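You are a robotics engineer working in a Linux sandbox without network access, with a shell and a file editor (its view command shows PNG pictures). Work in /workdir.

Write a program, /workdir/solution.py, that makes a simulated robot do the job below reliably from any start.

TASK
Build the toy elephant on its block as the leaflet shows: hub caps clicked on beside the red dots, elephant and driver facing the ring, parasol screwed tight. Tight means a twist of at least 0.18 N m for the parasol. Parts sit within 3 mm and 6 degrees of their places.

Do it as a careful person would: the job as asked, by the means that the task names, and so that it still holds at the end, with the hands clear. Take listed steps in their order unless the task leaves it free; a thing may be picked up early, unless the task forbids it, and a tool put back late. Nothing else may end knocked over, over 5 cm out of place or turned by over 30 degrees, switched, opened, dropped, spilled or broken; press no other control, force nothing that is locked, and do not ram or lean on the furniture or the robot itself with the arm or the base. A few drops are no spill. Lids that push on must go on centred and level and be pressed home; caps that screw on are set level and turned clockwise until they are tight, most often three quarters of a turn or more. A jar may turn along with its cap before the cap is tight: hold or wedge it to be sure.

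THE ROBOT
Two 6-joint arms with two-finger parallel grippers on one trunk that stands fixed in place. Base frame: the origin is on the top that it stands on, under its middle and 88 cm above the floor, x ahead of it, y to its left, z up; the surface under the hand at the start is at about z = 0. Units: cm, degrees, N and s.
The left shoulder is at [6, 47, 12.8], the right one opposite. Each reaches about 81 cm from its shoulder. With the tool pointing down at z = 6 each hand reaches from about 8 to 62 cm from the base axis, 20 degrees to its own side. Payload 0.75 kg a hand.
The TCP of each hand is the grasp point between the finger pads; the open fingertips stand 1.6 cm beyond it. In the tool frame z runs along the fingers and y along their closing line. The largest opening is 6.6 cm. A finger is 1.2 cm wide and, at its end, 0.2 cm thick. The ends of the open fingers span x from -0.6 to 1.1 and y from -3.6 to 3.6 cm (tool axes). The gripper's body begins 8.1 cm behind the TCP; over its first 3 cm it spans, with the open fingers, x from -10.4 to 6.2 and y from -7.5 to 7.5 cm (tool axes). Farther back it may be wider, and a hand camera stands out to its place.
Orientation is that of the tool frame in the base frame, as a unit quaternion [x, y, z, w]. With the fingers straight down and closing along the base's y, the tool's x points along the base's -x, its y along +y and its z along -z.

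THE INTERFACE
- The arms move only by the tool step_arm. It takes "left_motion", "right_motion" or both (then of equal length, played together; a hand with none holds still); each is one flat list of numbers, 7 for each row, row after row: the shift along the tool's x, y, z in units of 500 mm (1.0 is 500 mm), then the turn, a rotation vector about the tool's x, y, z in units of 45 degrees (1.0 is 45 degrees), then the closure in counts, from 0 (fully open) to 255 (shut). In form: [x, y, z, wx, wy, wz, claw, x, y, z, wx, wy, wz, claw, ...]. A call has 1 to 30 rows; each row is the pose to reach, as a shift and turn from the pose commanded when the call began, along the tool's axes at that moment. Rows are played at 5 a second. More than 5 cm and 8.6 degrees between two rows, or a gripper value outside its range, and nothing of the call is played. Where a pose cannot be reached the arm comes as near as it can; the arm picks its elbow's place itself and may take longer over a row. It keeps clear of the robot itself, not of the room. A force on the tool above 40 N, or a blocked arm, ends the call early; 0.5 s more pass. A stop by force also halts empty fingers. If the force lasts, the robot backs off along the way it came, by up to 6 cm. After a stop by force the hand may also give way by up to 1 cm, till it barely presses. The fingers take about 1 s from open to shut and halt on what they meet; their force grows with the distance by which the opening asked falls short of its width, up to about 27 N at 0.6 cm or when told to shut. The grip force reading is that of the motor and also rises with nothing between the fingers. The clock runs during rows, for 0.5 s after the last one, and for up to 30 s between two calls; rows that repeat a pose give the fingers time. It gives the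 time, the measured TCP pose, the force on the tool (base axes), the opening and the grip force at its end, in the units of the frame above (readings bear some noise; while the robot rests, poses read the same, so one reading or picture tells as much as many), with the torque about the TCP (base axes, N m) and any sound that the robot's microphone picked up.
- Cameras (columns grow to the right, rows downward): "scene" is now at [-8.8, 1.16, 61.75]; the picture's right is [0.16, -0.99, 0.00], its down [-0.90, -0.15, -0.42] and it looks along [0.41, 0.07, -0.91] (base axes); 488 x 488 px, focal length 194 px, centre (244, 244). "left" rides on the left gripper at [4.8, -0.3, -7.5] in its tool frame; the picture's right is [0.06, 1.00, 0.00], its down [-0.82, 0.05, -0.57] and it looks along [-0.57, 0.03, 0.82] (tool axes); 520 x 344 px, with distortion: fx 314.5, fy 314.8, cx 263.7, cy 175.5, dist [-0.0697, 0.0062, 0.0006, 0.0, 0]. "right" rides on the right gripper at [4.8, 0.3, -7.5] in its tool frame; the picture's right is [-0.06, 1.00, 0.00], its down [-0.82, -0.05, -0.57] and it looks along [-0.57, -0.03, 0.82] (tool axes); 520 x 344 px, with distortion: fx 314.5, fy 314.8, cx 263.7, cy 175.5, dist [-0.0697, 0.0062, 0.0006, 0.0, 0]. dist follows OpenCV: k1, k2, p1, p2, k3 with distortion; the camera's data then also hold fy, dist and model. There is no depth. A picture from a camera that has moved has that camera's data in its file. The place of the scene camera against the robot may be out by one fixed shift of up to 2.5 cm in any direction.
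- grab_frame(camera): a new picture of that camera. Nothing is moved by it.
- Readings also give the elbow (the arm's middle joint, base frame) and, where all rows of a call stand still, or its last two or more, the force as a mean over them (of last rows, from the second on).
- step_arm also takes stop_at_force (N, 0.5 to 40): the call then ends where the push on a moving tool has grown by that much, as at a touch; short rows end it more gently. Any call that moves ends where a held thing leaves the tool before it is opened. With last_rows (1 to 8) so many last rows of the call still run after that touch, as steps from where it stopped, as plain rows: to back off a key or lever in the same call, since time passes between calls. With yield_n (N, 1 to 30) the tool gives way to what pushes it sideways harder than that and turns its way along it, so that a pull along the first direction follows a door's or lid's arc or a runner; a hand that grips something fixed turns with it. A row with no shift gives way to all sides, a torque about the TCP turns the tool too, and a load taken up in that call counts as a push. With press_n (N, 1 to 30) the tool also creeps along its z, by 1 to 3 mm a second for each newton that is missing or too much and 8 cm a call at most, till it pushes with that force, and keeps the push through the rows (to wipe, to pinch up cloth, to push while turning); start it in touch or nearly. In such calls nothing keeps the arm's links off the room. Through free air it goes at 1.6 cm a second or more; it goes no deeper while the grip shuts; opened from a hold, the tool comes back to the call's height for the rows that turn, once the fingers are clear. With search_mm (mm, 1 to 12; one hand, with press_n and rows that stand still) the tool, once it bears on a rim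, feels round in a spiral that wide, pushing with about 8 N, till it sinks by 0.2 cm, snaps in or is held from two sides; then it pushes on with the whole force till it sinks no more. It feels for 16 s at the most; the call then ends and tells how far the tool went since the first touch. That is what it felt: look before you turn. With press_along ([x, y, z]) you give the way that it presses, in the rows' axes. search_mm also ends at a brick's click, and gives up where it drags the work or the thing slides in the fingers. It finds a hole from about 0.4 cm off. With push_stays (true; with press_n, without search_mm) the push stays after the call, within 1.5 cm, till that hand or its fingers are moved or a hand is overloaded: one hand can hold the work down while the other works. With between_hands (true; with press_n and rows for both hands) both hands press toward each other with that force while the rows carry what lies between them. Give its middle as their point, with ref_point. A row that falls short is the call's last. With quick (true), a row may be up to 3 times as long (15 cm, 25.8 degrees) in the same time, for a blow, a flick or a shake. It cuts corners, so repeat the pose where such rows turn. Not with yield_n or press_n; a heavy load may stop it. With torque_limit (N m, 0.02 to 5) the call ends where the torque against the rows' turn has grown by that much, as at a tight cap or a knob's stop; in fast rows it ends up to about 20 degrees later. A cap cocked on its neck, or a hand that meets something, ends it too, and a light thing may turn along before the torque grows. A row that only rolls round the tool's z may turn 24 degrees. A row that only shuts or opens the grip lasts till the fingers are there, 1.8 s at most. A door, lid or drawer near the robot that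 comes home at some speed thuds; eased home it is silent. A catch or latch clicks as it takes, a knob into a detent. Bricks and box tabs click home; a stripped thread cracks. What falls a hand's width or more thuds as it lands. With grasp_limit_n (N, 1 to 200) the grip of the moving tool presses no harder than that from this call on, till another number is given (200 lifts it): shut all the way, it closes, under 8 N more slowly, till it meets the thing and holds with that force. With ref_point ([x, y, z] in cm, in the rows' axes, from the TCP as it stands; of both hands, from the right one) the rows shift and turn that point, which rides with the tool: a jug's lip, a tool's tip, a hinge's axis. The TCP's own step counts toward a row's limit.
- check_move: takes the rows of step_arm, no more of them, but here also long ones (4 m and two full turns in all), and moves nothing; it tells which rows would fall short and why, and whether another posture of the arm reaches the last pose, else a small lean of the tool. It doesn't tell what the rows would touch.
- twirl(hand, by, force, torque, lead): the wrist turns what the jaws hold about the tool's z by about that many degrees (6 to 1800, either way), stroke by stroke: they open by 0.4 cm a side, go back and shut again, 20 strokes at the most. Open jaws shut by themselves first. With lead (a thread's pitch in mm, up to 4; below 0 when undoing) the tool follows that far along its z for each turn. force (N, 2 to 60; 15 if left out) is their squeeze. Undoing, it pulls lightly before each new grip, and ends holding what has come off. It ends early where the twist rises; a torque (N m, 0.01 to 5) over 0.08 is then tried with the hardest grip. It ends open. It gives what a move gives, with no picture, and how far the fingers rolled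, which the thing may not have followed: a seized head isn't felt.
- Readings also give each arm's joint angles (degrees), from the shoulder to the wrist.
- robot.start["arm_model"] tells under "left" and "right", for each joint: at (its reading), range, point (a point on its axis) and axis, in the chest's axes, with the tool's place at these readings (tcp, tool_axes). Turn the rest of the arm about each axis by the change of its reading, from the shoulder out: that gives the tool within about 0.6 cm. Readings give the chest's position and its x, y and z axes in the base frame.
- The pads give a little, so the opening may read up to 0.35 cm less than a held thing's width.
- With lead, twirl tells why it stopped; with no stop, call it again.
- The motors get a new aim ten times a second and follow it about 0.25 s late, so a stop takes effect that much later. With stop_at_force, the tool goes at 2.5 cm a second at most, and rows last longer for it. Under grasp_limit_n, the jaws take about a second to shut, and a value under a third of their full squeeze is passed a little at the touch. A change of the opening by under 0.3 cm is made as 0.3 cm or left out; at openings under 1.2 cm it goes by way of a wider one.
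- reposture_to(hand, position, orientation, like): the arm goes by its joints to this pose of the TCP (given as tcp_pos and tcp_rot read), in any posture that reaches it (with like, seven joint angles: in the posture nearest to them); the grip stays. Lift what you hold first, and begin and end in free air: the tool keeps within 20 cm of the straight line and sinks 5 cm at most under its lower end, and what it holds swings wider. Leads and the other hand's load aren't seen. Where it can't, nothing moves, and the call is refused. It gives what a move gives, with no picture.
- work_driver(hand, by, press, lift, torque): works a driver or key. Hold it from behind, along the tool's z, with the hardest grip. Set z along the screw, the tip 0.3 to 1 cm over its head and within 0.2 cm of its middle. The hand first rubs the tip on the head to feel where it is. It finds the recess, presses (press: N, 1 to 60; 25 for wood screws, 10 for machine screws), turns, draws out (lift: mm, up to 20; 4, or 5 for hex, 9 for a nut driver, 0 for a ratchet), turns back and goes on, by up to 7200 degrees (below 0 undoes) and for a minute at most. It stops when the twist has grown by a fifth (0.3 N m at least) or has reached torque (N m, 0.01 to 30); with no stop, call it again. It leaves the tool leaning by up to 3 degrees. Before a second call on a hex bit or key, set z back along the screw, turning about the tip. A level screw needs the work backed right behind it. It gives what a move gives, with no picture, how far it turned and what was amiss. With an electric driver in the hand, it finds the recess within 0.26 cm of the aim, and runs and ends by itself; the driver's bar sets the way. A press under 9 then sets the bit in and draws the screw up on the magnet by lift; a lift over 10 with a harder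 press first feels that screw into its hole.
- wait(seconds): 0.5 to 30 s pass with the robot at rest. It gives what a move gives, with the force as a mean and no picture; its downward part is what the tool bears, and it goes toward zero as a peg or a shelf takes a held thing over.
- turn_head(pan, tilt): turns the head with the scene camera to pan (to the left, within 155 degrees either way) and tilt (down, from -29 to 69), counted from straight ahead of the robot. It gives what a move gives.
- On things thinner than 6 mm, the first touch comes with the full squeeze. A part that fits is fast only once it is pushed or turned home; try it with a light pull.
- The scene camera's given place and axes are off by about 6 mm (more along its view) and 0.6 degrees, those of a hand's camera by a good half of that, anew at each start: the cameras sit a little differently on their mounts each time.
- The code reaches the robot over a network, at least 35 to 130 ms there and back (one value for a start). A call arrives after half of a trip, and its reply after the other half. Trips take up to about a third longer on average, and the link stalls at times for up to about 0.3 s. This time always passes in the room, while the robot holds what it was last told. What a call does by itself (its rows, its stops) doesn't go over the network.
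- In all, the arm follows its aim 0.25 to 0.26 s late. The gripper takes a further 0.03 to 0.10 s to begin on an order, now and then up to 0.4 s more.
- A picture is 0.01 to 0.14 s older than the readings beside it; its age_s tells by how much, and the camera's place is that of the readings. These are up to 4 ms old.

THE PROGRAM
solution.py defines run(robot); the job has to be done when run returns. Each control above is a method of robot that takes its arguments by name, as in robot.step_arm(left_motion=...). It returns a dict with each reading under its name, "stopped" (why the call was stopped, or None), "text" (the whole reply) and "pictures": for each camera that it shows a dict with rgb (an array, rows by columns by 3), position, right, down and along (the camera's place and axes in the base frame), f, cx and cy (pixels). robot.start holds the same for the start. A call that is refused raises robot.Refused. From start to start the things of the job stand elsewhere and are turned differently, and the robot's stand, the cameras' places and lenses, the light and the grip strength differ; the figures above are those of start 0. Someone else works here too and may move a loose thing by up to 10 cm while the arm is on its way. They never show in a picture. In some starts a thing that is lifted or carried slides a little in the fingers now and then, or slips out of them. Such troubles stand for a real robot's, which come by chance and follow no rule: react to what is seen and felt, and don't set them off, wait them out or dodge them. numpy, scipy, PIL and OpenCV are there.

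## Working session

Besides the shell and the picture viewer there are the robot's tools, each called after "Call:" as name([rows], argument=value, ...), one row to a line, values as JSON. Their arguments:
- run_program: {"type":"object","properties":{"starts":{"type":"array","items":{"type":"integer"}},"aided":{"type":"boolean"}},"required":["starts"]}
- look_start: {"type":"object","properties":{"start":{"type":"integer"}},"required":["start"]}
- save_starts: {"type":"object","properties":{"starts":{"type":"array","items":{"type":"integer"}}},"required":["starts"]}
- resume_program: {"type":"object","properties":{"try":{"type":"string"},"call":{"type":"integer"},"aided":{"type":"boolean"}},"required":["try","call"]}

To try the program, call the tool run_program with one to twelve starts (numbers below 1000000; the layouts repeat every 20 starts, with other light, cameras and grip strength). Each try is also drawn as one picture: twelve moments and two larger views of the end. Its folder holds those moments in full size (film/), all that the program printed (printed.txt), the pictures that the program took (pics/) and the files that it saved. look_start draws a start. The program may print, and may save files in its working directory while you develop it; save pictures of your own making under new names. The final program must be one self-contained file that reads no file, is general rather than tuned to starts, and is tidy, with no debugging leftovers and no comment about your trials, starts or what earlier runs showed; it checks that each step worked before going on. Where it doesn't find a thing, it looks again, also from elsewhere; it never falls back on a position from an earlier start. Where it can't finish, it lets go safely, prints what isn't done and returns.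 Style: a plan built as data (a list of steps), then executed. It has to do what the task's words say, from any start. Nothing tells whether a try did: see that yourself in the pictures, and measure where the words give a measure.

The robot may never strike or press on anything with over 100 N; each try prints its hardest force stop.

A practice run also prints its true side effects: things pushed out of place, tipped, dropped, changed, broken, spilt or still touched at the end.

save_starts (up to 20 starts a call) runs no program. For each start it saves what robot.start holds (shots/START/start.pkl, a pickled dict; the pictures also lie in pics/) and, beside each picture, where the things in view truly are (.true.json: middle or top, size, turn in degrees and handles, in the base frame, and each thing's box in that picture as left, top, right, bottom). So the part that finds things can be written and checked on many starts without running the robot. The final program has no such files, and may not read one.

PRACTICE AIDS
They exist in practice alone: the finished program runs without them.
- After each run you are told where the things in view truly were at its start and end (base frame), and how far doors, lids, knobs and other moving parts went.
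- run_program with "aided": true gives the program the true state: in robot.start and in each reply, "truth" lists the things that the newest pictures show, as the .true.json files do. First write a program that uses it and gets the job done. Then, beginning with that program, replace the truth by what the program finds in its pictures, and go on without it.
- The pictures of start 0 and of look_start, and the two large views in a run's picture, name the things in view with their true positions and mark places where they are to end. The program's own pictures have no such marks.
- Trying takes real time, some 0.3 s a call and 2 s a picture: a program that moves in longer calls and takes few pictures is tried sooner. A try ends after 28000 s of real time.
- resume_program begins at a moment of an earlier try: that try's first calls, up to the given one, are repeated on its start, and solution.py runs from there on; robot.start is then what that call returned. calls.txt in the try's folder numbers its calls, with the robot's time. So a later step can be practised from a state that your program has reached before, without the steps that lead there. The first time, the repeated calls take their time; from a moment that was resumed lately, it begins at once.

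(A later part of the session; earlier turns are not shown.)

```bash
cd /workdir; cat src/f_scene.py src/h_eyes.py
```

```text
# ---------------------------------------------------------------- the things on the table

# spins: how many turns about z look alike (0 for a round thing); ups: the ways up that it can rest.
Kind = namedtuple("Kind", "solids spins ups")
KINDS = {
    "leaflet": Kind(leaflet_solids, 1, [Z]),
    "block": Kind(stand_solids, 1, [Z]),
    "cart": Kind(cart_solids, 1, [Z]),
    "rest": Kind(rest_solids, 1, [Z]),
    "rack": Kind(rack_solids, 1, [Z]),
    "holder": Kind(holder_solids, 4, [Z]),
    "elephant": Kind(elephant_solids, 1, [Z, (0.1, 1, 0), (0.1, -1, 0)]),
    "saddle": Kind(saddle_solids, 2, [Z, -Z, X, Y]),
    "parasol": Kind(parasol_solids, 0, [X, (0.64, 0, -0.77), (0.94, 0, 0.35)]),
    "seat": Kind(seat_solids, 0, [Z, -Z, (1, 0, 0.17)]),
    "driver": Kind(driver_solids, 1, [Z, -X, (-0.1, 1, 0), (-0.1, -1, 0), (-0.7, 0.7, 0), (-0.7, -0.7, 0),
                                      (0.97, 0, 0.25)]),
    "axle": Kind(axle_solids, 0, [(0.97, 0, -0.25), Z]),
    "wheel": Kind(wheel_solids, 0, [Z, X]),
    "cap": Kind(cap_solids, 0, [X, Z]),
}

# Where the fixtures hold the parts: the fixture, the part's pose in it, and its play in cm and degrees.
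ENDS = {"front": -1, "rear": 1}
STEADY = ("leaflet", "block", "cart")
NESTS = {"cart": ("block", np.eye(4), (0.1, 0.08, 0.02), (0.1, 0.1, 0.8)),
         "parasol": ("holder", shift(0, 0, 0.62), (0.08, 0.08, 0.04), (2, 2, 0))}
for end, sign in ENDS.items():
    NESTS[f"{end} axle"] = ("rest", shift(-4.0, 3.4 * sign, 3.0) @ ry(90), (0.04, 0.06, 0.25), (0.8, 0.8, 0))
    NESTS[f"{end} wheel"] = ("rack", shift(3.0, 3.4 * sign, 3.0) @ ry(90), (0.06, 0.1, 0.12), (2, 2.5, 0))
    NESTS[f"{end} cap"] = ("rack", shift(-2.42, 3.4 * sign, 3.0) @ ry(-90), (0.05, 0.06, 0.15), (2, 1, 0))


class Thing(Node):
    def __init__(self, name):
        super().__init__()
        self.name, self.kind = name, KINDS[name.split()[-1]]
        self.shape = shape_of(self.kind.solids)
        self.found, self.new, self.confirmed, self.fit = False, True, False, None
        self.slid, self.last_seen = np.zeros(3), None

    @property
    def middle(self):
        return apply(self.pose, self.shape.middle)

    def resting(self, up):
        """Its pose on the table with this way up, and with its middle over the origin."""
        pose = turn_onto(up, Z) if angle_between(up, Z) < 179 else rx(180)
        return shift(*-apply(pose, self.shape.middle)[:2], -apply(pose, self.shape.vertices)[:, 2].min()) @ pose

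    def on_table(self, pose, aside, yaw):
        """The covariance of this pose on the table, when it may have slid and turned so much."""
        upright = self.kind.ups[0] is Z and pose[2, 2] > 0.99
        height, tilt = (0.02, 0.15) if upright else (0.1, 4)
        return spread_about(self.shape.middle, spread_of((aside, aside, height), (tilt, tilt, yaw), pose[:3, :3].T))


class Camera(Node):
    """A camera on its mount, which sits a little off the place that the robot reports."""

    def __init__(self, name, mount, parent=None):
        super().__init__(mount, parent)
        self.name, self.mount, self.table_tint = name, mount, None


class Scene(Belief):
    """The things, the hands and the cameras, as the pictures have shown them."""

    def __init__(self):
        super().__init__()
        self.hands, self.sounds = {}, ""
        names = ["leaflet", "block", "rest", "rack", "elephant", "saddle", "holder", "parasol", "seat", "driver"]
        names += [name for name in NESTS if name not in names]
        self.things = {name: self.add(Thing(name)) for name in names}

    def __getitem__(self, name):
        return self.things[name]

    @property
    def wall(self):
        """How far ahead the wall is, before which the leaflet stands."""
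        return self["leaflet"].pose[0, 3] + 9.5 if self["leaflet"].found else np.inf

    def heard(self, sound):
        """Whether this sound has come since it was last asked for."""
        came, self.sounds = sound in self.sounds, self.sounds.replace(sound, "")
        return came

    def family(self, thing):
        """A thing and all that rides on it."""
        riders = [other for other in self.things.values() if other.parent is thing and other.found]
        return [thing] + [member for rider in riders for member in self.family(rider)]

    def forget(self, thing):
        """Takes a thing, and all that it holds, as no longer found."""
        for member in self.family(thing):
            member.found = member.confirmed = False

    def nest(self, part, doubt=1):
        """Takes a part to lie in its place in its fixture."""
        fixture, pose, *play = NESTS[part.name]
        self.reset(part, self[fixture], pose, doubt * spread_of(*play))
        part.found, part.new = True, False

    def obstacles(self, but=()):
        """The robot's mast and the things that are found, as (shape, pose)."""
        things = [thing for thing in self.things.values() if thing.found and thing not in but]
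        return [(shape_of(mast_solids), np.eye(4)), *((thing.shape, thing.pose) for thing in things)]

    def bodies(self, camera, but=(), everything=False):
        """All that may hide something from a camera, as (shape, pose in the camera's frame)."""
        bodies = self.obstacles(but)
        for hand in self.hands.values():
            bodies.append((hand.fingers, hand.tool.pose))
            if hand.camera is not camera:
                bodies.append((shape_of(hand_solids), hand.tool.pose))
        view = inv(camera.pose)
        return [(shape, view @ pose) for shape, pose in bodies
                if everything or apply(view @ pose, shape.middle)[2] > -shape.radius]

    def fit(self, camera, picture, node, shape, others, slack):
        """Fits a node's shape to a picture; gives the fit and a function that takes it in."""
        pose, slopes, spread = self.relative(camera, node)
        spread = spread + viewing_error(shape, pose) + slack
        fit = align(picture, shape, pose, spread, others)

        def accept():
            self.loosen(node, slack)
            self.learn(slopes, spread, fit.change, fit.spread)
        return fit, accept

    def measure(self, camera, picture, thing, slack=None):
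        """Whether a picture shows the thing where it should be; None if too little of it could show."""
        others = self.bodies(camera, [thing])
        fit, accept = self.fit(camera, picture, thing, thing.shape, others, 0)
        for scale in (0.2, 1):
            if slack is not None and fit.share < SURE_SHARE + 0.15 * (scale < 1):
                loose, accept_loose = self.fit(camera, picture, thing, thing.shape, others, scale * slack)
                if loose.share > fit.share + 0.07:
                    fit, accept = loose, accept_loose
        thing.fit = fit
        if fit.points < 25:
            return None
        if fit.share > LEAST_SHARE:
            accept()
        return bool(fit.share > LEAST_SHARE)

    def find_turn(self, camera, picture, thing):
        """Tries a thing at all turns about its axis and takes the best; tells by how much that turned it."""
        pose, others = inv(camera.pose) @ thing.pose, self.bodies(camera, [thing])
        spread = spread_of((0.15, 0.15, 0.06), (0.5, 0.5, 5))
        fits = {angle: align(picture, thing.shape, pose @ rz(angle), spread, others) for angle in range(-180, 180, 12)}
        angle = max(fits, key=lambda angle: fits[angle].share)
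        self.reset(thing, thing.parent, thing.local @ rz(angle + fits[angle].change[5]), 2 * spread)
        self.measure(camera, picture, thing)
        return angle

    def in_view(self, camera, picture):
        """The things near enough to be measured in a picture, those that show best first."""
        shown = {}
        for thing in self.things.values():
            pose = inv(camera.pose) @ thing.pose
            middle = apply(pose, thing.shape.middle)
            size = thing.shape.radius / norm(middle) * picture.focal[0]
            if thing.found and thing.name != "leaflet" and 2 < middle[2] < 42 \
                    and picture.inside(picture.project(middle), -size / 3):
                shown[thing] = size * picture.inside(picture.project(apply(pose, thing.shape.skin[0][:200]))).mean()
        return sorted(shown, key=shown.get, reverse=True)

    def measure_all(self, camera, picture, slacks):
        """Measures all that a picture shows. A false match spoils those after it, so others may get to go first."""
        things, before, trials = self.in_view(camera, picture), self.state(), []
        for first in range(3):
            self.restore(before)
            seen = {thing: self.measure(camera, picture, thing, slacks.get(thing))
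                    for thing in things[first:] + things[:first]}
            found, missed = (sum(thing.fit.points for thing in things if seen[thing] is verdict)
                             for verdict in (True, False))
            trials.append((found, seen, self.state()))
            if not 0 < found < 2 * missed:
                break
        _, seen, state = max(trials, key=lambda trial: trial[0])
        self.restore(state)
        return seen

    def match(self, camera, picture, thing, riders):
        """The best match for a thing that holds these riders, in all of a picture that nothing else explains."""
        shape = Shape(*thing.shape.solids,
                      *(placed(local, solid) for rider, local in riders for solid in rider.shape.solids))
        others = self.bodies(camera, [thing, *(rider for rider, _ in riders)])
        taken = shadow(picture, others, 1) | ~picture.table_area(camera.pose)
        view, matches, trials = inv(camera.pose), [], []
        rests = [rz(yaw) @ thing.resting(up) for up in thing.kind.ups
                 for spins in [thing.kind.spins if abs(up[2]) == 1 else 1]
                 for yaw in (np.arange(0, 360 / spins, 15) if spins else [0])]
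        for place, distance in seeds(picture, camera.pose, shape, taken):
            matcher = Matcher(picture, shape, distance, taken)
            reach = 0.7 * shape.radius / distance * picture.focal[0] + 2
            matches += [matcher.slide_level(camera.pose, shift(*place[:2], 0) @ rest, reach) for rest in rests]
        for score, pose in sorted(matches, key=lambda match: -match[0]):
            if len(trials) < 6 and score > 0 and all(apart(pose, trial.pose) for trial in trials):
                spread = thing.on_table(pose, 0.006 * norm(pose[:3, 3] - camera.pose[:3, 3]), 6)
                fit = align(picture, shape, view @ pose, spread + 9 * viewing_error(shape, view @ pose), others)
                tiny = shape.radius / norm(pose[:3, 3] - camera.pose[:3, 3]) * picture.focal[0] < 9
                usual = 1.0 if angle_between(pose[2, :3], thing.kind.ups[0]) < 5 or not thing.new else 0.7
                trials.append(Match(score * usual * (0.25 if tiny else fit.share ** 2), pose, fit, riders, tiny))
        return max(trials, key=lambda trial: trial.score, default=None)

    def search(self, camera, picture, thing, surely=False):
        """Looks for a thing anywhere on the table; with `surely`, only a clear match will do."""
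        nested = [(self[name], nest[1]) for name, nest in NESTS.items()
                  if nest[0] == thing.name and (self[name].new or self[name].parent is thing)]
        choices = [nested] + [[]] * (thing.name == "holder" and bool(nested))
        matches = [self.match(camera, picture, thing, choice) for choice in choices]
        best = max(filter(None, matches), key=lambda match: match.score, default=None)
        if best is None or best.fit.share < (0 if best.tiny else LEAST_SHARE) \
                or surely and (best.fit.share < SURE_SHARE + 0.1 or best.fit.points < 60):
            return False
        self.reset(thing, None, best.pose, thing.on_table(best.pose, 10, 30))
        pose, slopes, before = self.relative(camera, thing)
        gain = before @ inv(before + best.fit.spread + viewing_error(thing.shape, pose))
        self.learn(slopes, before + 1e-8 * np.eye(6), gain @ best.fit.change, before - gain @ before)
        thing.found, thing.new, thing.fit = True, False, best.fit
        for rider, _ in nested:
            rider.found, rider.new, rider.parent = False, True, None
        for rider, _ in best.riders:
            self.nest(rider)
            rider.confirmed = True
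        return True


Match = namedtuple("Match", "score pose fit riders tiny")
SURE_SHARE, LEAST_SHARE, HEAD_SHARE = 0.5, 0.38, 0.3


def apart(pose, other):
    step = twist_of(inv(pose) @ other)
    return norm(step[:3]) > 1.5 or norm(step[3:]) > 25


def seeds(picture, camera, shape, taken):
    """Places on the table where a picture has unexplained patches of a shape's colours, with their distances."""
    shares = np.bincount(shape.skin[1], minlength=8) / len(shape.skin[1])
    colours = [colour for colour in range(HOLE) if shares[colour] > 0.1]
    evidence = picture.likeness[colours].max(0) * ~taken
    height = shape.middle[2] - shape.vertices[:, 2].min()
    size = shape.radius / camera[2, 3] * picture.focal[0] * 0.8
    evidence = cv2.GaussianBlur(evidence, (0, 0), max(size / 2.5, 1)) - cv2.GaussianBlur(evidence, (0, 0), size)
    found, best = [], evidence.max()
    for _ in range(30):
        _, peak, _, pixel = cv2.minMaxLoc(evidence)
        if peak < max(0.04, 0.25 * best) or len(found) == 10:
            break
        cv2.circle(evidence, pixel, int(size) + 2, 0, -1)
        place = on_level(camera, picture.rays(pixel), min(height, 4))
        found.append((place, norm(place - camera[:3, 3])))
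    return found


# ---------------------------------------------------------------- looking

DOWN = np.diag([-1.0, 1, -1, 1])


class Eyes:
    """Takes the pictures and keeps the scene true to them."""

    def __init__(self, robot, scene):
        self.robot, self.scene = robot, scene
        self.hands = list(scene.hands.values())
        self.head = scene.add(Camera("scene", np.eye(4)), spread_of(1.4, 0.5))
        self.finger_looks = dict.fromkeys(SIDES, 0)

    def picture(self, camera):
        picture = Picture(self.robot.grab_frame(camera=camera.name)["pictures"][camera.name])
        if camera is self.head:
            camera.local, camera.mount = picture.read_pose @ inv(camera.mount) @ camera.local, picture.read_pose
        else:
            self.scene.hands[camera.name].take_pose(picture.read_pose @ inv(camera.mount))
        if camera.table_tint is None:
            camera.table_tint = picture.measure_table()
        picture.table_tint = camera.table_tint
        return picture

    def look(self, hand, slacks=None):
        """Measures all that a hand's camera shows; tells for each thing whether it was there."""
        scene, camera = self.scene, hand.camera
        picture = self.last = self.picture(camera)
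        if not hand.held and self.finger_looks[hand.side] < 4:
            fit, accept = scene.fit(camera, picture, hand.tool, hand.fingers, [], 0)
            if fit.share > 0.3:
                self.finger_looks[hand.side] += 1
                accept()
        seen = scene.measure_all(camera, picture, slacks or {})
        for thing, there in seen.items():
            if thing.fit.points > 40 and not LEAST_SHARE - 0.06 < thing.fit.share < SURE_SHARE:
                thing.confirmed = there or (thing.confirmed and thing.name in STEADY)
        return seen

    def viewpoints(self, hands, point, distance, elevation, across, hidden):
        """Postures from which a hand's camera sees a point, as (hand, joints), the best first."""
        options = []
        grid = np.array(list(product(range(0, 360, 15), (-24, -12, 0, 12, 24), (1, 1.25, 1.6))))
        for hand in hands:
            mount = hand.camera.local
            poses = np.array([shift(point) @ rz(turned) @ ry(elevation + raised - 55) @ DOWN
                              @ shift(-mount[:3, 3] - mount[:3, 2] * distance * far) for turned, raised, far in grid])
            joints = hand.joints_to(poses)
            costs = hand.awkwardness(joints) + abs(grid[:, 1]) / 15 + 4 * (grid[:, 2] - 1)
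            costs += 0.004 * np.nan_to_num(travel(hand.joints, joints))
            costs += 5 * ((poses @ mount)[:, :3, 2] @ across) ** 2
            options += [(cost, hand, j, pose @ mount) for cost, j, pose in zip(costs, joints, poses) if cost < np.inf]
        for _, hand, joints, camera in sorted(options, key=lambda option: option[0]):
            blockers = [(shape, inv(camera) @ hand.camera.pose @ pose)
                        for shape, pose in self.scene.bodies(hand.camera, hidden, everything=True)
                        if shape is not hand.fingers or pose[2, 3] > 12]
            if not covered(apply(inv(camera), [point]), blockers, 0.5)[0] and hand.clearance(joints)[0] > 2.0:
                yield hand, joints

    def go_and_see(self, point, distance, elevation, across=np.zeros(3), hidden=(), hands=None):
        """Brings a free hand's camera to bear on a point, if it can across some direction; gives that hand."""
        free = [hand for hand in hands or self.hands if not hand.held]
        for hand, joints in islice(self.viewpoints(free, point, distance, elevation, across, hidden), 6):
            with suppress(NoWay):
                hand.travel_to(joints, 2.0, opening=FULL_OPENING)
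                return hand
        return None

    def overview(self, tilt=58):
        """A picture of the whole table, with the hands out of the way."""
        for hand in self.hands:
            hand.park()
        if abs(self.hands[0].reply["head pan, tilt"] - np.array([0, tilt])).max() > 2:
            self.hands[0].call("turn_head", pan=0, tilt=tilt)
        return self.picture(self.head)

    def confirm(self, thing):
        """Has a close look at where a thing should be, and for it round about."""
        view = dict(point=thing.middle, distance=19 + thing.shape.radius, elevation=55, hidden=self.scene.family(thing))
        nearest = min(self.hands, key=lambda hand: norm(SHOULDER[hand.side] - thing.middle))
        nearest.other.park()
        hand = self.go_and_see(**view, hands=[nearest])
        if not hand:
            nearest.park()
            hand = self.go_and_see(**view)
        thing.confirmed = False
        if hand:
            seen = self.look(hand, {thing: thing.on_table(thing.pose, 0.5, 10)})
            nested = bool(thing.parent and seen.get(thing))
            thing.confirmed |= nested and thing.name in STEADY
            if not thing.confirmed and self.scene.search(hand.camera, self.last, thing, surely=nested):
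                self.look(hand)
            else:
                thing.confirmed |= nested
        if not thing.confirmed:
            self.scene.forget(thing)
        return thing.confirmed

    def study(self, thing):
        """Looks closely at a nearly round thing from its side, to tell which way it faces."""
        for _ in range(3):
            hand = self.go_and_see(thing.middle, 14, 60, thing.pose[:3, 0], [thing])
            if not hand or not self.look(hand, {thing: thing.on_table(thing.pose, 0.4, 5)}).get(thing):
                return
            if abs(self.scene.find_turn(hand.camera, self.last, thing)) < 30:
                return

    def survey(self):
        """Finds everything on the table, or makes sure that it is still where it was."""
        scene = self.scene
        picture = self.overview()
        loose = [thing for thing in scene.things.values() if thing not in scene.family(scene["cart"])[1:]]
        for thing in loose:
            if thing.found and thing.parent is None and thing.name not in STEADY:
                fit = scene.fit(self.head, picture, thing, thing.shape, scene.bodies(self.head, [thing]), 0)[0]
                thing.confirmed &= fit.points < 20 or fit.share > HEAD_SHARE
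        for thing in loose:
            if not thing.found and (thing.name not in NESTS or thing.name == "parasol"):
                scene.search(self.head, picture, thing)
        for thing in sorted(loose[1:], key=lambda thing: (thing.parent is not None, thing.middle[1])):
            if thing.found and not thing.confirmed:
                self.confirm(thing)
        for thing in loose:
            if not thing.found:
                self.hunt(thing)

    def hunt(self, thing):
        """Looks for a thing that is not where it was, from the head and then with the hands."""
        scene, last_place = self.scene, None if thing.new else thing.middle
        scene.forget(thing)
        if thing.name in NESTS and thing.last_seen is None and scene[NESTS[thing.name][0]].found:
            scene.nest(thing, 4)
            if self.confirm(thing):
                return
        picture = self.overview()
        if scene.search(self.head, picture, thing) and (thing.name == "leaflet" or self.confirm(thing)):
            return
        taken = shadow(picture, scene.bodies(self.head), 1) | ~picture.table_area(self.head.pose)
        places = [place for place, _ in seeds(picture, self.head.pose, thing.shape, taken)][:3]
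        grid = [np.array([x, y, 0.0]) for x in (10, 27, 44) for y in range(-38, 39, 19) if np.hypot(x, y) > 12]
        if last_place is not None:
            places = [last_place * (1, 1, 0), *places]
            grid.sort(key=lambda place: norm(place - last_place))
        for place in places + grid:
            nearest = min(self.hands, key=lambda hand: norm(SHOULDER[hand.side] - place))
            nearest.other.park()
            hand = self.go_and_see(place + Z, 30, 70, hands=[nearest])
            if hand:
                self.look(hand)
                if scene.search(hand.camera, self.last, thing) and self.confirm(thing):
                    return
        raise Trouble(f"the {thing.name} is nowhere to be seen")
```

```bash
cd /workdir; cat src/g_hand.py src/i_grips.py
```

```text
# ---------------------------------------------------------------- moving a hand

FULL_OPENING, STAND_OFF = 6.6, 4.0
GRAZE = 0.15  # the fingertips may come nearer to the table than to all else
PARKED = np.array([0, -25, 100, 0, 105, 0.0])
STIFFNESS = np.array([300, 470, 640, 120, 150, 25])  # of the joints, in N cm for a degree
SWAY = spread_of(0.08, 0.2)
JITTER = spread_of(0.008, 0.04)
# Balls round the gripper's body in the tool's frame: x, y, z and radius.
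HAND_BALLS = np.array([*((0, y, -8.8, 2.9) for y in (-5.6, -2.8, 0, 2.8, 5.6)), (5.2, 0, -8.4, 1.9),
                       (-4.5, 0, -11.5, 3.0), (-8.4, 0, -12.0, 3.8), (0, 0, -13, 4.0), (0, 0, -17, 4.0),
                       (0, 0, -21, 4.8)])
# The robot keeps its grippers out of upright capsules round its mast and its arms' feet: x, y, top and radius.
KEEP_OUT = [(0, 0, 12, 5.6), (7.3, 47, 3.7, 11.5), (7.3, -47, 3.7, 11.5)]


class Trouble(Exception):
    """Something did not go as it should."""


class NoWay(Trouble):
    """No free way leads to a goal."""


@lru_cache(maxsize=64)
def finger_balls(opening):
    """Small balls along the edges of both fingers."""
    rings = finger_solids(opening)[0].vertices.reshape(-1, 4, 3)
    tip, root = rings[[0, 1], 2:], rings[[7, 2], 2:]
    shares = np.linspace(0, 1, 16) * np.linspace(0.4, 1, 16)
    rails = tip + (root - tip) * shares[:, None, None, None]
    points = np.concatenate([rails, rails.mean(1, keepdims=True)], 1).reshape(-1, 3)
    balls = np.vstack([np.c_[points, 0.03 * (1.6 - points[:, 2])],
                       *((x, opening / 2 + 1.7, -5.6, 1.5) for x in (-1.5, 1.5))])
    return np.vstack([balls, balls * (1, -1, 1, 1)])


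@lru_cache(maxsize=64)
def shape_balls(shape):
    """Balls strewn evenly over a shape."""
    size = shape.radius / 6
    _, first = np.unique(np.round(shape.skin[0] / size), axis=0, return_index=True)
    return np.c_[shape.skin[0][first], np.full(len(first), 0.1)]


def room_among(bodies, middles, radii, most):
    """The room between each ball and the nearest of these (shape, pose) pairs, up to `most`."""
    radii = np.broadcast_to(radii, middles.shape[:-1])
    room = np.full(radii.shape, float(most))
    low, high = middles.reshape(-1, 3).min(0), middles.reshape(-1, 3).max(0)
    for shape, pose in bodies:
        middle = apply(pose, shape.middle)
        if norm(middle - np.clip(middle, low, high)) < shape.radius + most + 5:
            points = apply(inv(pose), middles)
            near = norm(np.maximum(abs(points - shape.middle) - shape.half, 0), axis=-1) - radii < room
            distances = shape.tree.query(points[near], distance_upper_bound=most + 5, eps=0.1)[0]
            room[near] = np.minimum(room[near], distances - radii[near])
    return room


class Hand:
    """One arm with its gripper and camera."""

    def __init__(self, robot, scene, side):
        self.robot, self.scene, self.side = robot, scene, side
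        self.linkage = scene.add(Linkage(side), np.diag([1.0, 1.0, 1.0, 2.2, 2.2, 2.2]) ** 2)
        self.tool = scene.add(Node(parent=self.linkage), SWAY)
        mount = inv(self.read_pose(robot.start)) @ Picture(robot.start["pictures"][side]).read_pose
        self.camera = scene.add(Camera(side, mount, self.tool), spread_of((0.2, 0.2, 0.35), 0.25))
        self.linkage.joints = joints_for(side, self.read_pose(robot.start))
        self.take_reading(robot.start)
        self.aim, self.claw, self.held, self.width = self.joints, 0, None, 0
        self.mishaps = []
        # Friction leaves each joint this far from its aim after it has moved down, and after it has moved up.
        self.lag = np.array([(0.12, 2.0, 0.75, 0.15, 0.18, 0.17), (-0.1, 0.08, -0.02, -0.14, -0.19, -0.17)])
        scene.hands[side] = self

    @property
    def joints(self):
        return self.linkage.joints

    @property
    def fingers(self):
        return shape_of(finger_solids, self.opening)

    @property
    def other(self):
        return self.scene.hands[SIDES[1 - SIDES.index(self.side)]]

    def read_pose(self, reply):
        pose = shift(reply[f"{self.side}_tcp_pos"])
        pose[:3, :3] = Rotation.from_quat(reply[f"{self.side}_tcp_rot"]).as_matrix()
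        return pose

    def take_reading(self, reply):
        self.opening = reply[f"{self.side}_opening"]
        self.force, self.torque = np.array(reply[f"{self.side}_ft_force"]), np.array(reply[f"{self.side}_torque"])
        self.take_pose(self.read_pose(reply))

    def take_pose(self, read_pose):
        joints = joints_for(self.side, read_pose)
        self.scene.fade(self.tool, np.exp(-norm(joints - self.joints) / 120), SWAY)
        self.scene.loosen(self.tool, JITTER)
        self.linkage.joints = joints
        self.linkage.correct(0)

    def joints_to(self, pose):
        """The joint readings at which the tool truly has this pose, or these poses."""
        return joints_for(self.side, pose @ inv(self.tool.local)) - self.linkage.offsets

    def pose_at(self, joints):
        return tool_pose(self.side, joints + self.linkage.offsets) @ self.tool.local

    def call(self, method, **arguments):
        try:
            reply = getattr(self.robot, method)(**arguments)
        except self.robot.Refused as refusal:
            raise Trouble(f"the robot refused a move: {refusal}") from None
        for hand in self.scene.hands.values():
            hand.take_reading(reply)
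        self.reply = reply
        self.scene.sounds += str(reply.get("heard", ""))
        return reply

    def play(self, aims, **options):
        """Plays one row for each set of joint aims; tells whether the arm went through with them."""
        aims = np.vstack([spaced(self.side, np.array([self.aim, aims[0]]), 1.0, ease=False)[1:-1], aims])
        for first in range(0, len(aims), 30):
            poses = inv(tool_pose(self.side, self.aim)) @ tool_pose(self.side, aims[first:first + 30])
            rows = [(*twist_of(pose) / np.repeat([50, 45], 3), self.claw) for pose in poses]
            reply = self.call("step_arm", **{f"{self.side}_motion": np.ravel(rows).tolist()}, **options)
            self.aim = aims[first:first + 30][-1]
            if reply["stopped"] or any("reach" in key for key in reply):
                for hand in (self, self.other):
                    hand.take_aim(hand.joints)
                self.reply = reply
                return False
        return True

    def friction(self, joints):
        """The middle and the half width of the band in which the joints come to rest about their aims."""
        reach = norm((tool_pose(self.side, joints) @ (0, 0, -13, 1))[..., :2] - SHOULDER[self.side][:2], axis=-1)
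        scale = 1 + np.multiply.outer(reach / 37 - 1, (0, 1, 0, 0, 0, 0))
        return scale * self.lag.mean(0), scale * (self.lag[0] - self.lag[1]) / 2

    def take_aim(self, joints, **options):
        """Makes the arm's aim known, by sending it to these joint readings."""
        self.aim = joints - self.friction(joints)[0]
        pose = tool_pose(self.side, self.aim)
        try:
            self.call("reposture_to", hand=self.side, position=pose[:3, 3].tolist(),
                      orientation=Rotation.from_matrix(pose[:3, :3]).as_quat().tolist(), **options)
        except Trouble:
            self.aim = self.joints

    def relax(self):
        """Stops pushing."""
        aim = self.joints - self.friction(self.joints)[0]
        self.play(spaced(self.side, np.array([self.aim, aim]), 0.3)[1:])

    def follow(self, path, pace=1.0, free=True, force=np.zeros(3), **options):
        """Moves through joint readings, each joint aimed ahead by its friction and by its share of a force."""
        path = spaced(self.side, np.vstack([self.joints, path]), pace)
        ahead = np.minimum(np.arange(1, len(path)) + 1, len(path) - 1)
        ways = np.tanh((path[ahead] - path[np.maximum(ahead - 4, 0)]) / (0.04, 0.04, 0.06, 0.12, 0.12, 0.12))
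        torques = force @ self.pose_at(path[-1])[:3, :3] @ np.degrees(jacobian(self.side, path[-1])[:3])
        middle, half = self.friction(path)
        rests = path - middle + torques / STIFFNESS
        aims = rests + half * np.vstack([ways[0], ways])
        done = self.play([*aims, aims[-1], *([aims[-1], rests[-1]] if free else [])], **options)
        if done and free:
            misses = np.clip(self.joints - path[-1], -0.5, 0.5) * (abs(ways[-1]) > 0.9)
            self.lag += misses * np.where([ways[-1] < 0, ways[-1] > 0], 0.35, 0.12)
        return done

    def line_to(self, pose, start=None):
        """Joint readings along a straight way to a pose."""
        start = self.tool.pose if start is None else start
        step = twist_of(inv(start) @ pose)
        count = int(max(norm(step[:3]) / 0.5, norm(step[3:]) / 3)) + 1
        return self.joints_to(np.array([start @ nudge(step * (k + 1) / count) for k in range(count)]))

    def glide(self, pose, pace=0.3, **options):
        path = self.line_to(pose)
        if joint_room(path).min() < 0:
            raise Trouble(f"the {self.side} hand cannot reach there")
        return self.follow(path, pace, **options)

    def error_at(self, pose, point):
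        """How far a point of the tool, in cm, and the tool's axes, in degrees, are from a pose."""
        off = inv(self.tool.pose) @ pose
        return norm(apply(off, point) - point), norm(twist_of(off)[3:])

    def settle(self, pose, point=np.zeros(3), within=0.1, pace=0.3):
        """Goes straight to a pose and corrects until the readings agree."""
        for _ in range(4):
            distance, angle = self.error_at(pose, point)
            if distance < within and angle < 0.4 + 4 * within:
                break
            if not self.glide(pose, pace):
                raise Trouble(f"the {self.side} hand met something")
        if self.error_at(pose, point)[0] > 0.8:
            raise Trouble(f"the {self.side} hand does not get to its goal")

    def grip(self, opening, limit=200):
        self.claw = int(round(255 * (1 - np.clip(opening / FULL_OPENING, 0, 1))))
        self.play([self.aim] * 3, grasp_limit_n=limit)

    # ------------------------------------------------------------ keeping clear

    def balls(self, joints, opening, load):
        """Balls round the arm and its load at many joint readings: their middles, and their radii."""
        links = link_poses(self.side, joints + self.linkage.offsets)
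        tools = links[-1] @ self.tool.local
        balls = [HAND_BALLS, finger_balls(round(opening, 1))]
        if load:
            carried = shape_balls(load[0].shape)
            balls.append(np.c_[apply(load[1], carried[:, :3]), carried[:, 3]])
        balls = np.vstack(balls)
        middles = balls[:, :3] @ np.swapaxes(tools[:, :3, :3], 1, 2) + tools[:, None, :3, 3]
        elbow, wrist = links[2][:, None, :3, 3], links[4][:, None, :3, 3]
        forearm = elbow + (wrist - elbow) * np.linspace(0, 0.85, 6)[:, None]
        return np.concatenate([middles, forearm], 1), np.r_[balls[:, 3], np.full(6, 4.8)]

    def holds(self):
        return self.held is not None and abs(self.opening - self.width) < 0.5

    def load(self):
        return (self.held, self.held.local) if self.held else None

    def clearance(self, joints, opening=None, load=None, but=(), most=3.0, alone=False):
        """The room between the arm and all else at many joint readings; up to `most`, and negative out of reach."""
        joints = np.atleast_2d(joints)
        reached = joint_room(joints) >= 0
        middles, radii = self.balls(np.where(reached[:, None], joints, PARKED),
                                    self.opening if opening is None else opening, load)
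        room = np.minimum(np.minimum(middles[..., 2] + GRAZE, self.scene.wall - middles[..., 0]) - radii,
                          room_among(self.scene.obstacles([*but, self.held]), middles, radii, most))
        gripper = slice(len(HAND_BALLS) + len(finger_balls(0)))
        for *top, radius in KEEP_OUT:
            off = np.maximum(middles[:, gripper] - top, (-np.inf, -np.inf, 0))
            room[:, gripper] = np.minimum(room[:, gripper], norm(off, axis=-1) - radii[gripper] - radius)
        if not alone:
            others, other_radii = self.other.balls(self.other.joints[None], self.other.opening, None)
            for large in (other_radii > 1, other_radii <= 1):
                distances, nearest = cKDTree(others[0, large]).query(middles, k=[1, 2, 3], distance_upper_bound=15)
                gaps = (distances - np.r_[other_radii[large], 0][nearest]).min(2) - radii
                room = np.minimum(room, gaps - 1.0)
        return np.where(reached, room.min(1), -9)

    def awkwardness(self, joints):
        """The cost of postures: it grows near the joints' ends, near full stretch, and where things went wrong."""
        room = np.nan_to_num(np.minimum(joints - JOINT_RANGE[:, 0], JOINT_RANGE[:, 1] - joints), nan=-1)
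        cost = (np.maximum(1 - room / (6, 10, 36, 20, 18, 20), 0) ** 2 * (3, 3, 6, 3, 3, 3)).sum(-1)
        cost += 3 * sum(travel(joints, mishap) < 15 for mishap in self.mishaps)
        return np.where((room > (1, 3, 6, 3, 3, 3)).all(-1), cost, np.inf)

    def route(self, goal, margin=1.5):
        """A way through free air to these joint readings, as a list of such readings."""
        stops = [np.clip(self.joints, *JOINT_RANGE.T), goal, PARKED]
        for end in stops[:2]:
            pose = self.pose_at(end)
            inward = unit((SHOULDER[self.side] - pose[:3, 3]) * (1, 1, 0))
            ways = [*(Z * up + inward * back for up, back in ((4, 0), (9, 1), (15, 4), (22, 9), (5, 7), (12, 14))),
                    -5 * pose[:3, 2], -11 * pose[:3, 2]]
            stops += list(self.joints_to(np.array([shift(way) @ pose for way in ways])))
            stops += [end + (0, -lift, 0, 0, 0, 0) for lift in (12, 30)]
        stops = np.array(stops)
        rooms = self.clearance(stops, load=self.load())
        usable = [k for k in range(len(stops)) if k < 2 or rooms[k] > margin]
        queue, reached = [(0.0, 0.0, [0])], set()
        while queue:
            _, length, way = heapq.heappop(queue)
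            if way[-1] in reached or (len(way) > 1 and not self.is_clear(stops, rooms, way[-2:], margin)):
                continue
            if way[-1] == 1:
                return stops[way[1:]]
            reached.add(way[-1])
            for k in usable:
                if k not in reached:
                    total = length + travel(stops[way[-1]], stops[k]) + 5
                    heapq.heappush(queue, (total + travel(stops[k], goal), total, way + [k]))
        raise NoWay(f"the {self.side} hand finds no free way")

    def is_clear(self, stops, rooms, leg, margin):
        """Whether a leg keeps the margin, or near its ends at least the room that they have."""
        path = spaced(self.side, stops[leg], 0.3, ease=False)
        needed = np.full(len(path), float(margin))
        for end, steps in zip(leg, (np.arange(len(path)), np.arange(len(path))[::-1])):
            needed = np.minimum(needed, min(rooms[end] - 0.05, 0.7 * rooms[end]) + 0.12 * steps)
        return all((self.clearance(path[k::4], load=self.load(), most=margin + 0.1) >= needed[k::4]).all()
                   for k in (2, 0, 1, 3) if k < len(path))

    def travel_to(self, joints, margin=1.5, opening=None):
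        if opening and opening < self.opening - 0.3:
            self.grip(opening)
        if not self.follow(self.route(joints, margin), 0.75 if self.held else 1.0):
            raise Trouble(f"the {self.side} hand was stopped on its way")
        if opening and opening > self.opening + 0.3:
            self.grip(opening)

    def park(self):
        if abs(self.joints - PARKED).max() > 5:
            self.travel_to(PARKED)

    def retreat(self):
        """Opens the empty fingers and backs them out from wherever they are."""
        opening = self.widest_opening(self.tool.pose, self.opening, 0.4, [])
        if 0.3 < self.opening < opening - 0.3:
            self.grip(opening)
        back = self.tool.pose @ shift(0, 0, -STAND_OFF)
        here, there = self.clearance(self.joints_to(np.array([self.tool.pose, back])), most=1.5)
        if there > here + 0.1:
            with suppress(Trouble):
                self.glide(back, 0.25)
        self.park()

    def widest_opening(self, pose, width, least, but):
        """The widest opening round a part with which the fingers keep clear at a pose."""
        gaps = np.array([least, 0.8, 1.2, 1.8, 2.6, 3.8, 6])
        openings = np.minimum(width + gaps, FULL_OPENING)
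        rooms = np.array([self.clearance(self.joints_to(pose), wide, but=but, alone=True)[0] for wide in openings])
        clear = rooms > np.clip(rooms[0] - 0.04, np.where(gaps > 1.5, 0.25, -np.inf), 0.4)
        return openings[np.logical_and.accumulate(clear).sum() - 1]


def travel(joints, others):
    return norm((joints - others) * (1, 1, 0.8, 0.4, 0.4, 0.25), axis=-1)


def spaced(side, path, pace, ease=True):
    """A path of joint angles cut into rows; at pace 1 a row goes 3.2 cm or 6 degrees at the most."""
    counts = abs(np.diff(path, axis=0)).max(1).astype(int) + 1
    fine = np.vstack([path[:1], *(np.linspace(a, b, n + 1)[1:] for a, b, n in zip(path, path[1:], counts))])
    poses = tool_pose(side, fine)
    lengths = np.maximum(norm(np.diff(poses[:, :3, 3], axis=0), axis=1) / 3.2,
                         np.degrees(norm(np.diff(poses[:, :3, :3], axis=0), axis=(1, 2))) / np.sqrt(2) / 6)
    run = np.r_[0, np.cumsum(lengths + 1e-9)] / pace
    speeds = np.ones(int(run[-1]) + 1 + 2 * ease)
    if ease:
        speeds = np.minimum(speeds, 0.34 * np.minimum(np.arange(len(speeds)) + 1, len(speeds) - np.arange(len(speeds))))
    marks = np.r_[0, np.cumsum(speeds)] / speeds.sum() * run[-1]
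    return np.column_stack([np.interp(marks, run, column) for column in fine.T])


# ---------------------------------------------------------------- ways to hold a part

# The fingers close on `middle` along the thing's y axis, turned about z by `facing`, or about x by `roll`. They
# touch it with one of the `pads` (x and z in the tool's frame), the first being best. The tool points along the
# thing's -z axis, turned likewise, and then leans about the closing line, at best by `lean`.
Pinch = namedtuple("Pinch", "middle facing width pads lean leans cost roll", defaults=[0, 0])
RIM_PADS, PADS = [(-0.05, 1.1), (0.05, 1.35)], [(0.3, 0.9), (0.3, 1.35)]
PINCHES = {
    "axle": [Pinch((0, 0, 0), 0, 4.76, RIM_PADS, -120, (-170, -80)), Pinch((0, 0, 0), 0, 4.76, RIM_PADS, 40, (30, 50)),
             *(Pinch((0, 0, 3.5), 0, 0.58, PADS[:1], lean, (lean - 10, lean + 10), 6) for lean in (60, -60))],
    "wheel": [Pinch((0, 0, 0), 0, 4.76, RIM_PADS, 60, (10, 90))],
    "cap": [Pinch((0, 0, 0.78), 0, 1.6, [(0.35, 1.33)], 60, (10, 120)),
            *(Pinch((0, 0, 0.77), 0, 1.53, [(0.35, 1.33)], 0, (0, 0), 3, roll) for roll in (90, -90))],
    "elephant": [*(Pinch((-0.3, 0, 5.5), facing, 4.92, [(0.3, 0.7)], 0, (-60, 60)) for facing in (0, 180)),
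                 *(Pinch((0.1, 0.65 * side, 5.64), 90 + 90 * way * side, 4.4, PADS[1:], 0, (-20, 20), 6, 90 * way)
                   for side in (1, -1) for way in (1, -1))],
    "saddle": [Pinch((0, 0, -1.6), 0, 5.6, PADS, -10, (-130, 130)),
               *(Pinch((0, y, 0), 90, 4.0, PADS[:1], 0, (-30, 30), 4 + abs(y)) for y in (-1, 0, 1)),
               *(Pinch((0, 2.1 * side, -0.5), 90, 4.0, PADS[:1], 45 * side, (-130, 130), 6) for side in (1, -1))],
    "seat": [Pinch((0, 0, 1.86), 0, 4.16, PADS, -10, (-140, 140)),
             Pinch((0, 0, 0.8), 0, 3.72, PADS[1:], 180, (120, 240), 4)],
    "driver": [*(Pinch((0, 0, 0.75), facing, 1.75, [(0.3, 1.3)], 0, (-110, 110), facing / 60) for facing in (0, 180)),
               *(Pinch((-0.35, 0, 0.65), facing, 2.37, [(0.3, 1.3)], 0, (-110, 110), 6) for facing in (90, 270)),
               *(Pinch((0, 0, 3.55), facing, 1.4, [(0.3, 1.25)], 0, (-90, 90), 5) for facing in range(0, 360, 15))],
    "parasol": [Pinch((0, 0, 5.2), 0, 4.8, PADS, -10, (-120, 120))],
    "rest": [Pinch((1.2, y, 2.5), facing, 1.78, PADS[:1], 0, (-30, 30)) for y in (-3.4, 3.4) for facing in (0, 180)],
    "rack": [Pinch((-3.2, 0, 1.5), facing, 2.36, PADS[1:], 0, (-30, 30)) for facing in (90, 270)],
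    "holder": [Pinch((0, 0, 1.3), 0, 6.0, PADS, 0, (-50, 50))],
}
Grip = namedtuple("Grip", "pose middle width cost")
Hold = namedtuple("Hold", "cost hand grip turned")
# How much wider than a thing the fingers are taken to be as they come to it.
PICK_GAP = 0.8


@lru_cache
def grips_of(thing):
    """The ways to hold a thing, each with the tool's pose in the thing's frame."""
    grips = [Grip(shift(pinch.middle) @ rz(pinch.facing) @ rx(pinch.roll) @ ry(lean) @ DOWN @ shift(-x, 0, -z),
                  np.array(pinch.middle, float), pinch.width, pinch.cost + abs(lean - pinch.lean) / 25 + 1.5 * rank)
             for pinch in PINCHES[thing.name.split()[-1]] for rank, (x, z) in enumerate(pinch.pads)
             for lean in range(pinch.leans[0], pinch.leans[1] + 1, 10)]
    return [grip for grip in grips for balls in [np.vstack([HAND_BALLS, finger_balls(grip.width + PICK_GAP)])]
            if (thing.shape.tree.query(apply(grip.pose, balls[:, :3]))[0] > balls[:, 3]).all()]


@lru_cache
def look_alikes(thing):
    """The turns that leave a thing looking the same."""
    turns = [rz(angle) for angle in np.arange(0, 360, 360 / (thing.kind.spins or 36))]
    return np.array(turns + [rx(180) @ turned for turned in turns if thing.name.endswith("wheel")])


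def passage(tools, way):
    """The poses that a tool passes at a thing: there, backed off from it, and along the thing's way out."""
    shares = np.linspace(0, 1, int(norm(way) / 2.5) + 2)[1:]
    return np.array([tools, tools @ shift(0, 0, -STAND_OFF), *(shift(way * share) @ tools for share in shares)])


def hold_costs(hand, tools, opening, way, but, least=0.12):
    """How awkward these tool poses are, with the fingers so far open, on a thing that comes or goes by some shift."""
    joints = hand.joints_to(passage(tools, way))
    costs = np.where(abs(joints - joints[0]).max((0, -1)) < 50, hand.awkwardness(joints).max(0), np.inf)
    room = np.ones(costs.shape)
    for stage in joints:
        left = (costs < np.inf) & (room > least)
        if left.any():
            rooms = hand.clearance(stage[left], min(opening, FULL_OPENING), but=but, most=1.0, alone=True)
            room[left] = np.minimum(room[left], rooms)
    return np.where(room > least, costs + 4 * (1 - room) ** 3, np.inf)


def grip_costs(hand, thing, pose, way, gap, but):
    """The cost of each grip on a thing at some pose, for each of the thing's look-alike turns."""
    grips = grips_of(thing)
    tools = pose @ look_alikes(thing) @ np.array([grip.pose for grip in grips])[:, None]
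    costs, widths = np.empty(tools.shape[:2]), np.array([grip.width for grip in grips])
    for width in set(widths):
        costs[widths == width] = hold_costs(hand, tools[widths == width], width + gap, way, [thing, *but])
    return costs


def best_hold(thing, pick_costs, place_costs=None):
    """The best hand and grip, given each hand's costs where the thing lies and where it is to go."""
    grips, holds = grips_of(thing), []
    for hand, costs in pick_costs.items():
        totals = costs.min(1) + [grip.cost for grip in grips] + (place_costs[hand].min(1) if place_costs else 0)
        best = totals.argmin()
        holds.append(Hold(totals[best], hand, grips[best], look_alikes(thing)[costs[best].argmin()]))
    return min(holds, key=lambda hold: hold.cost)
```

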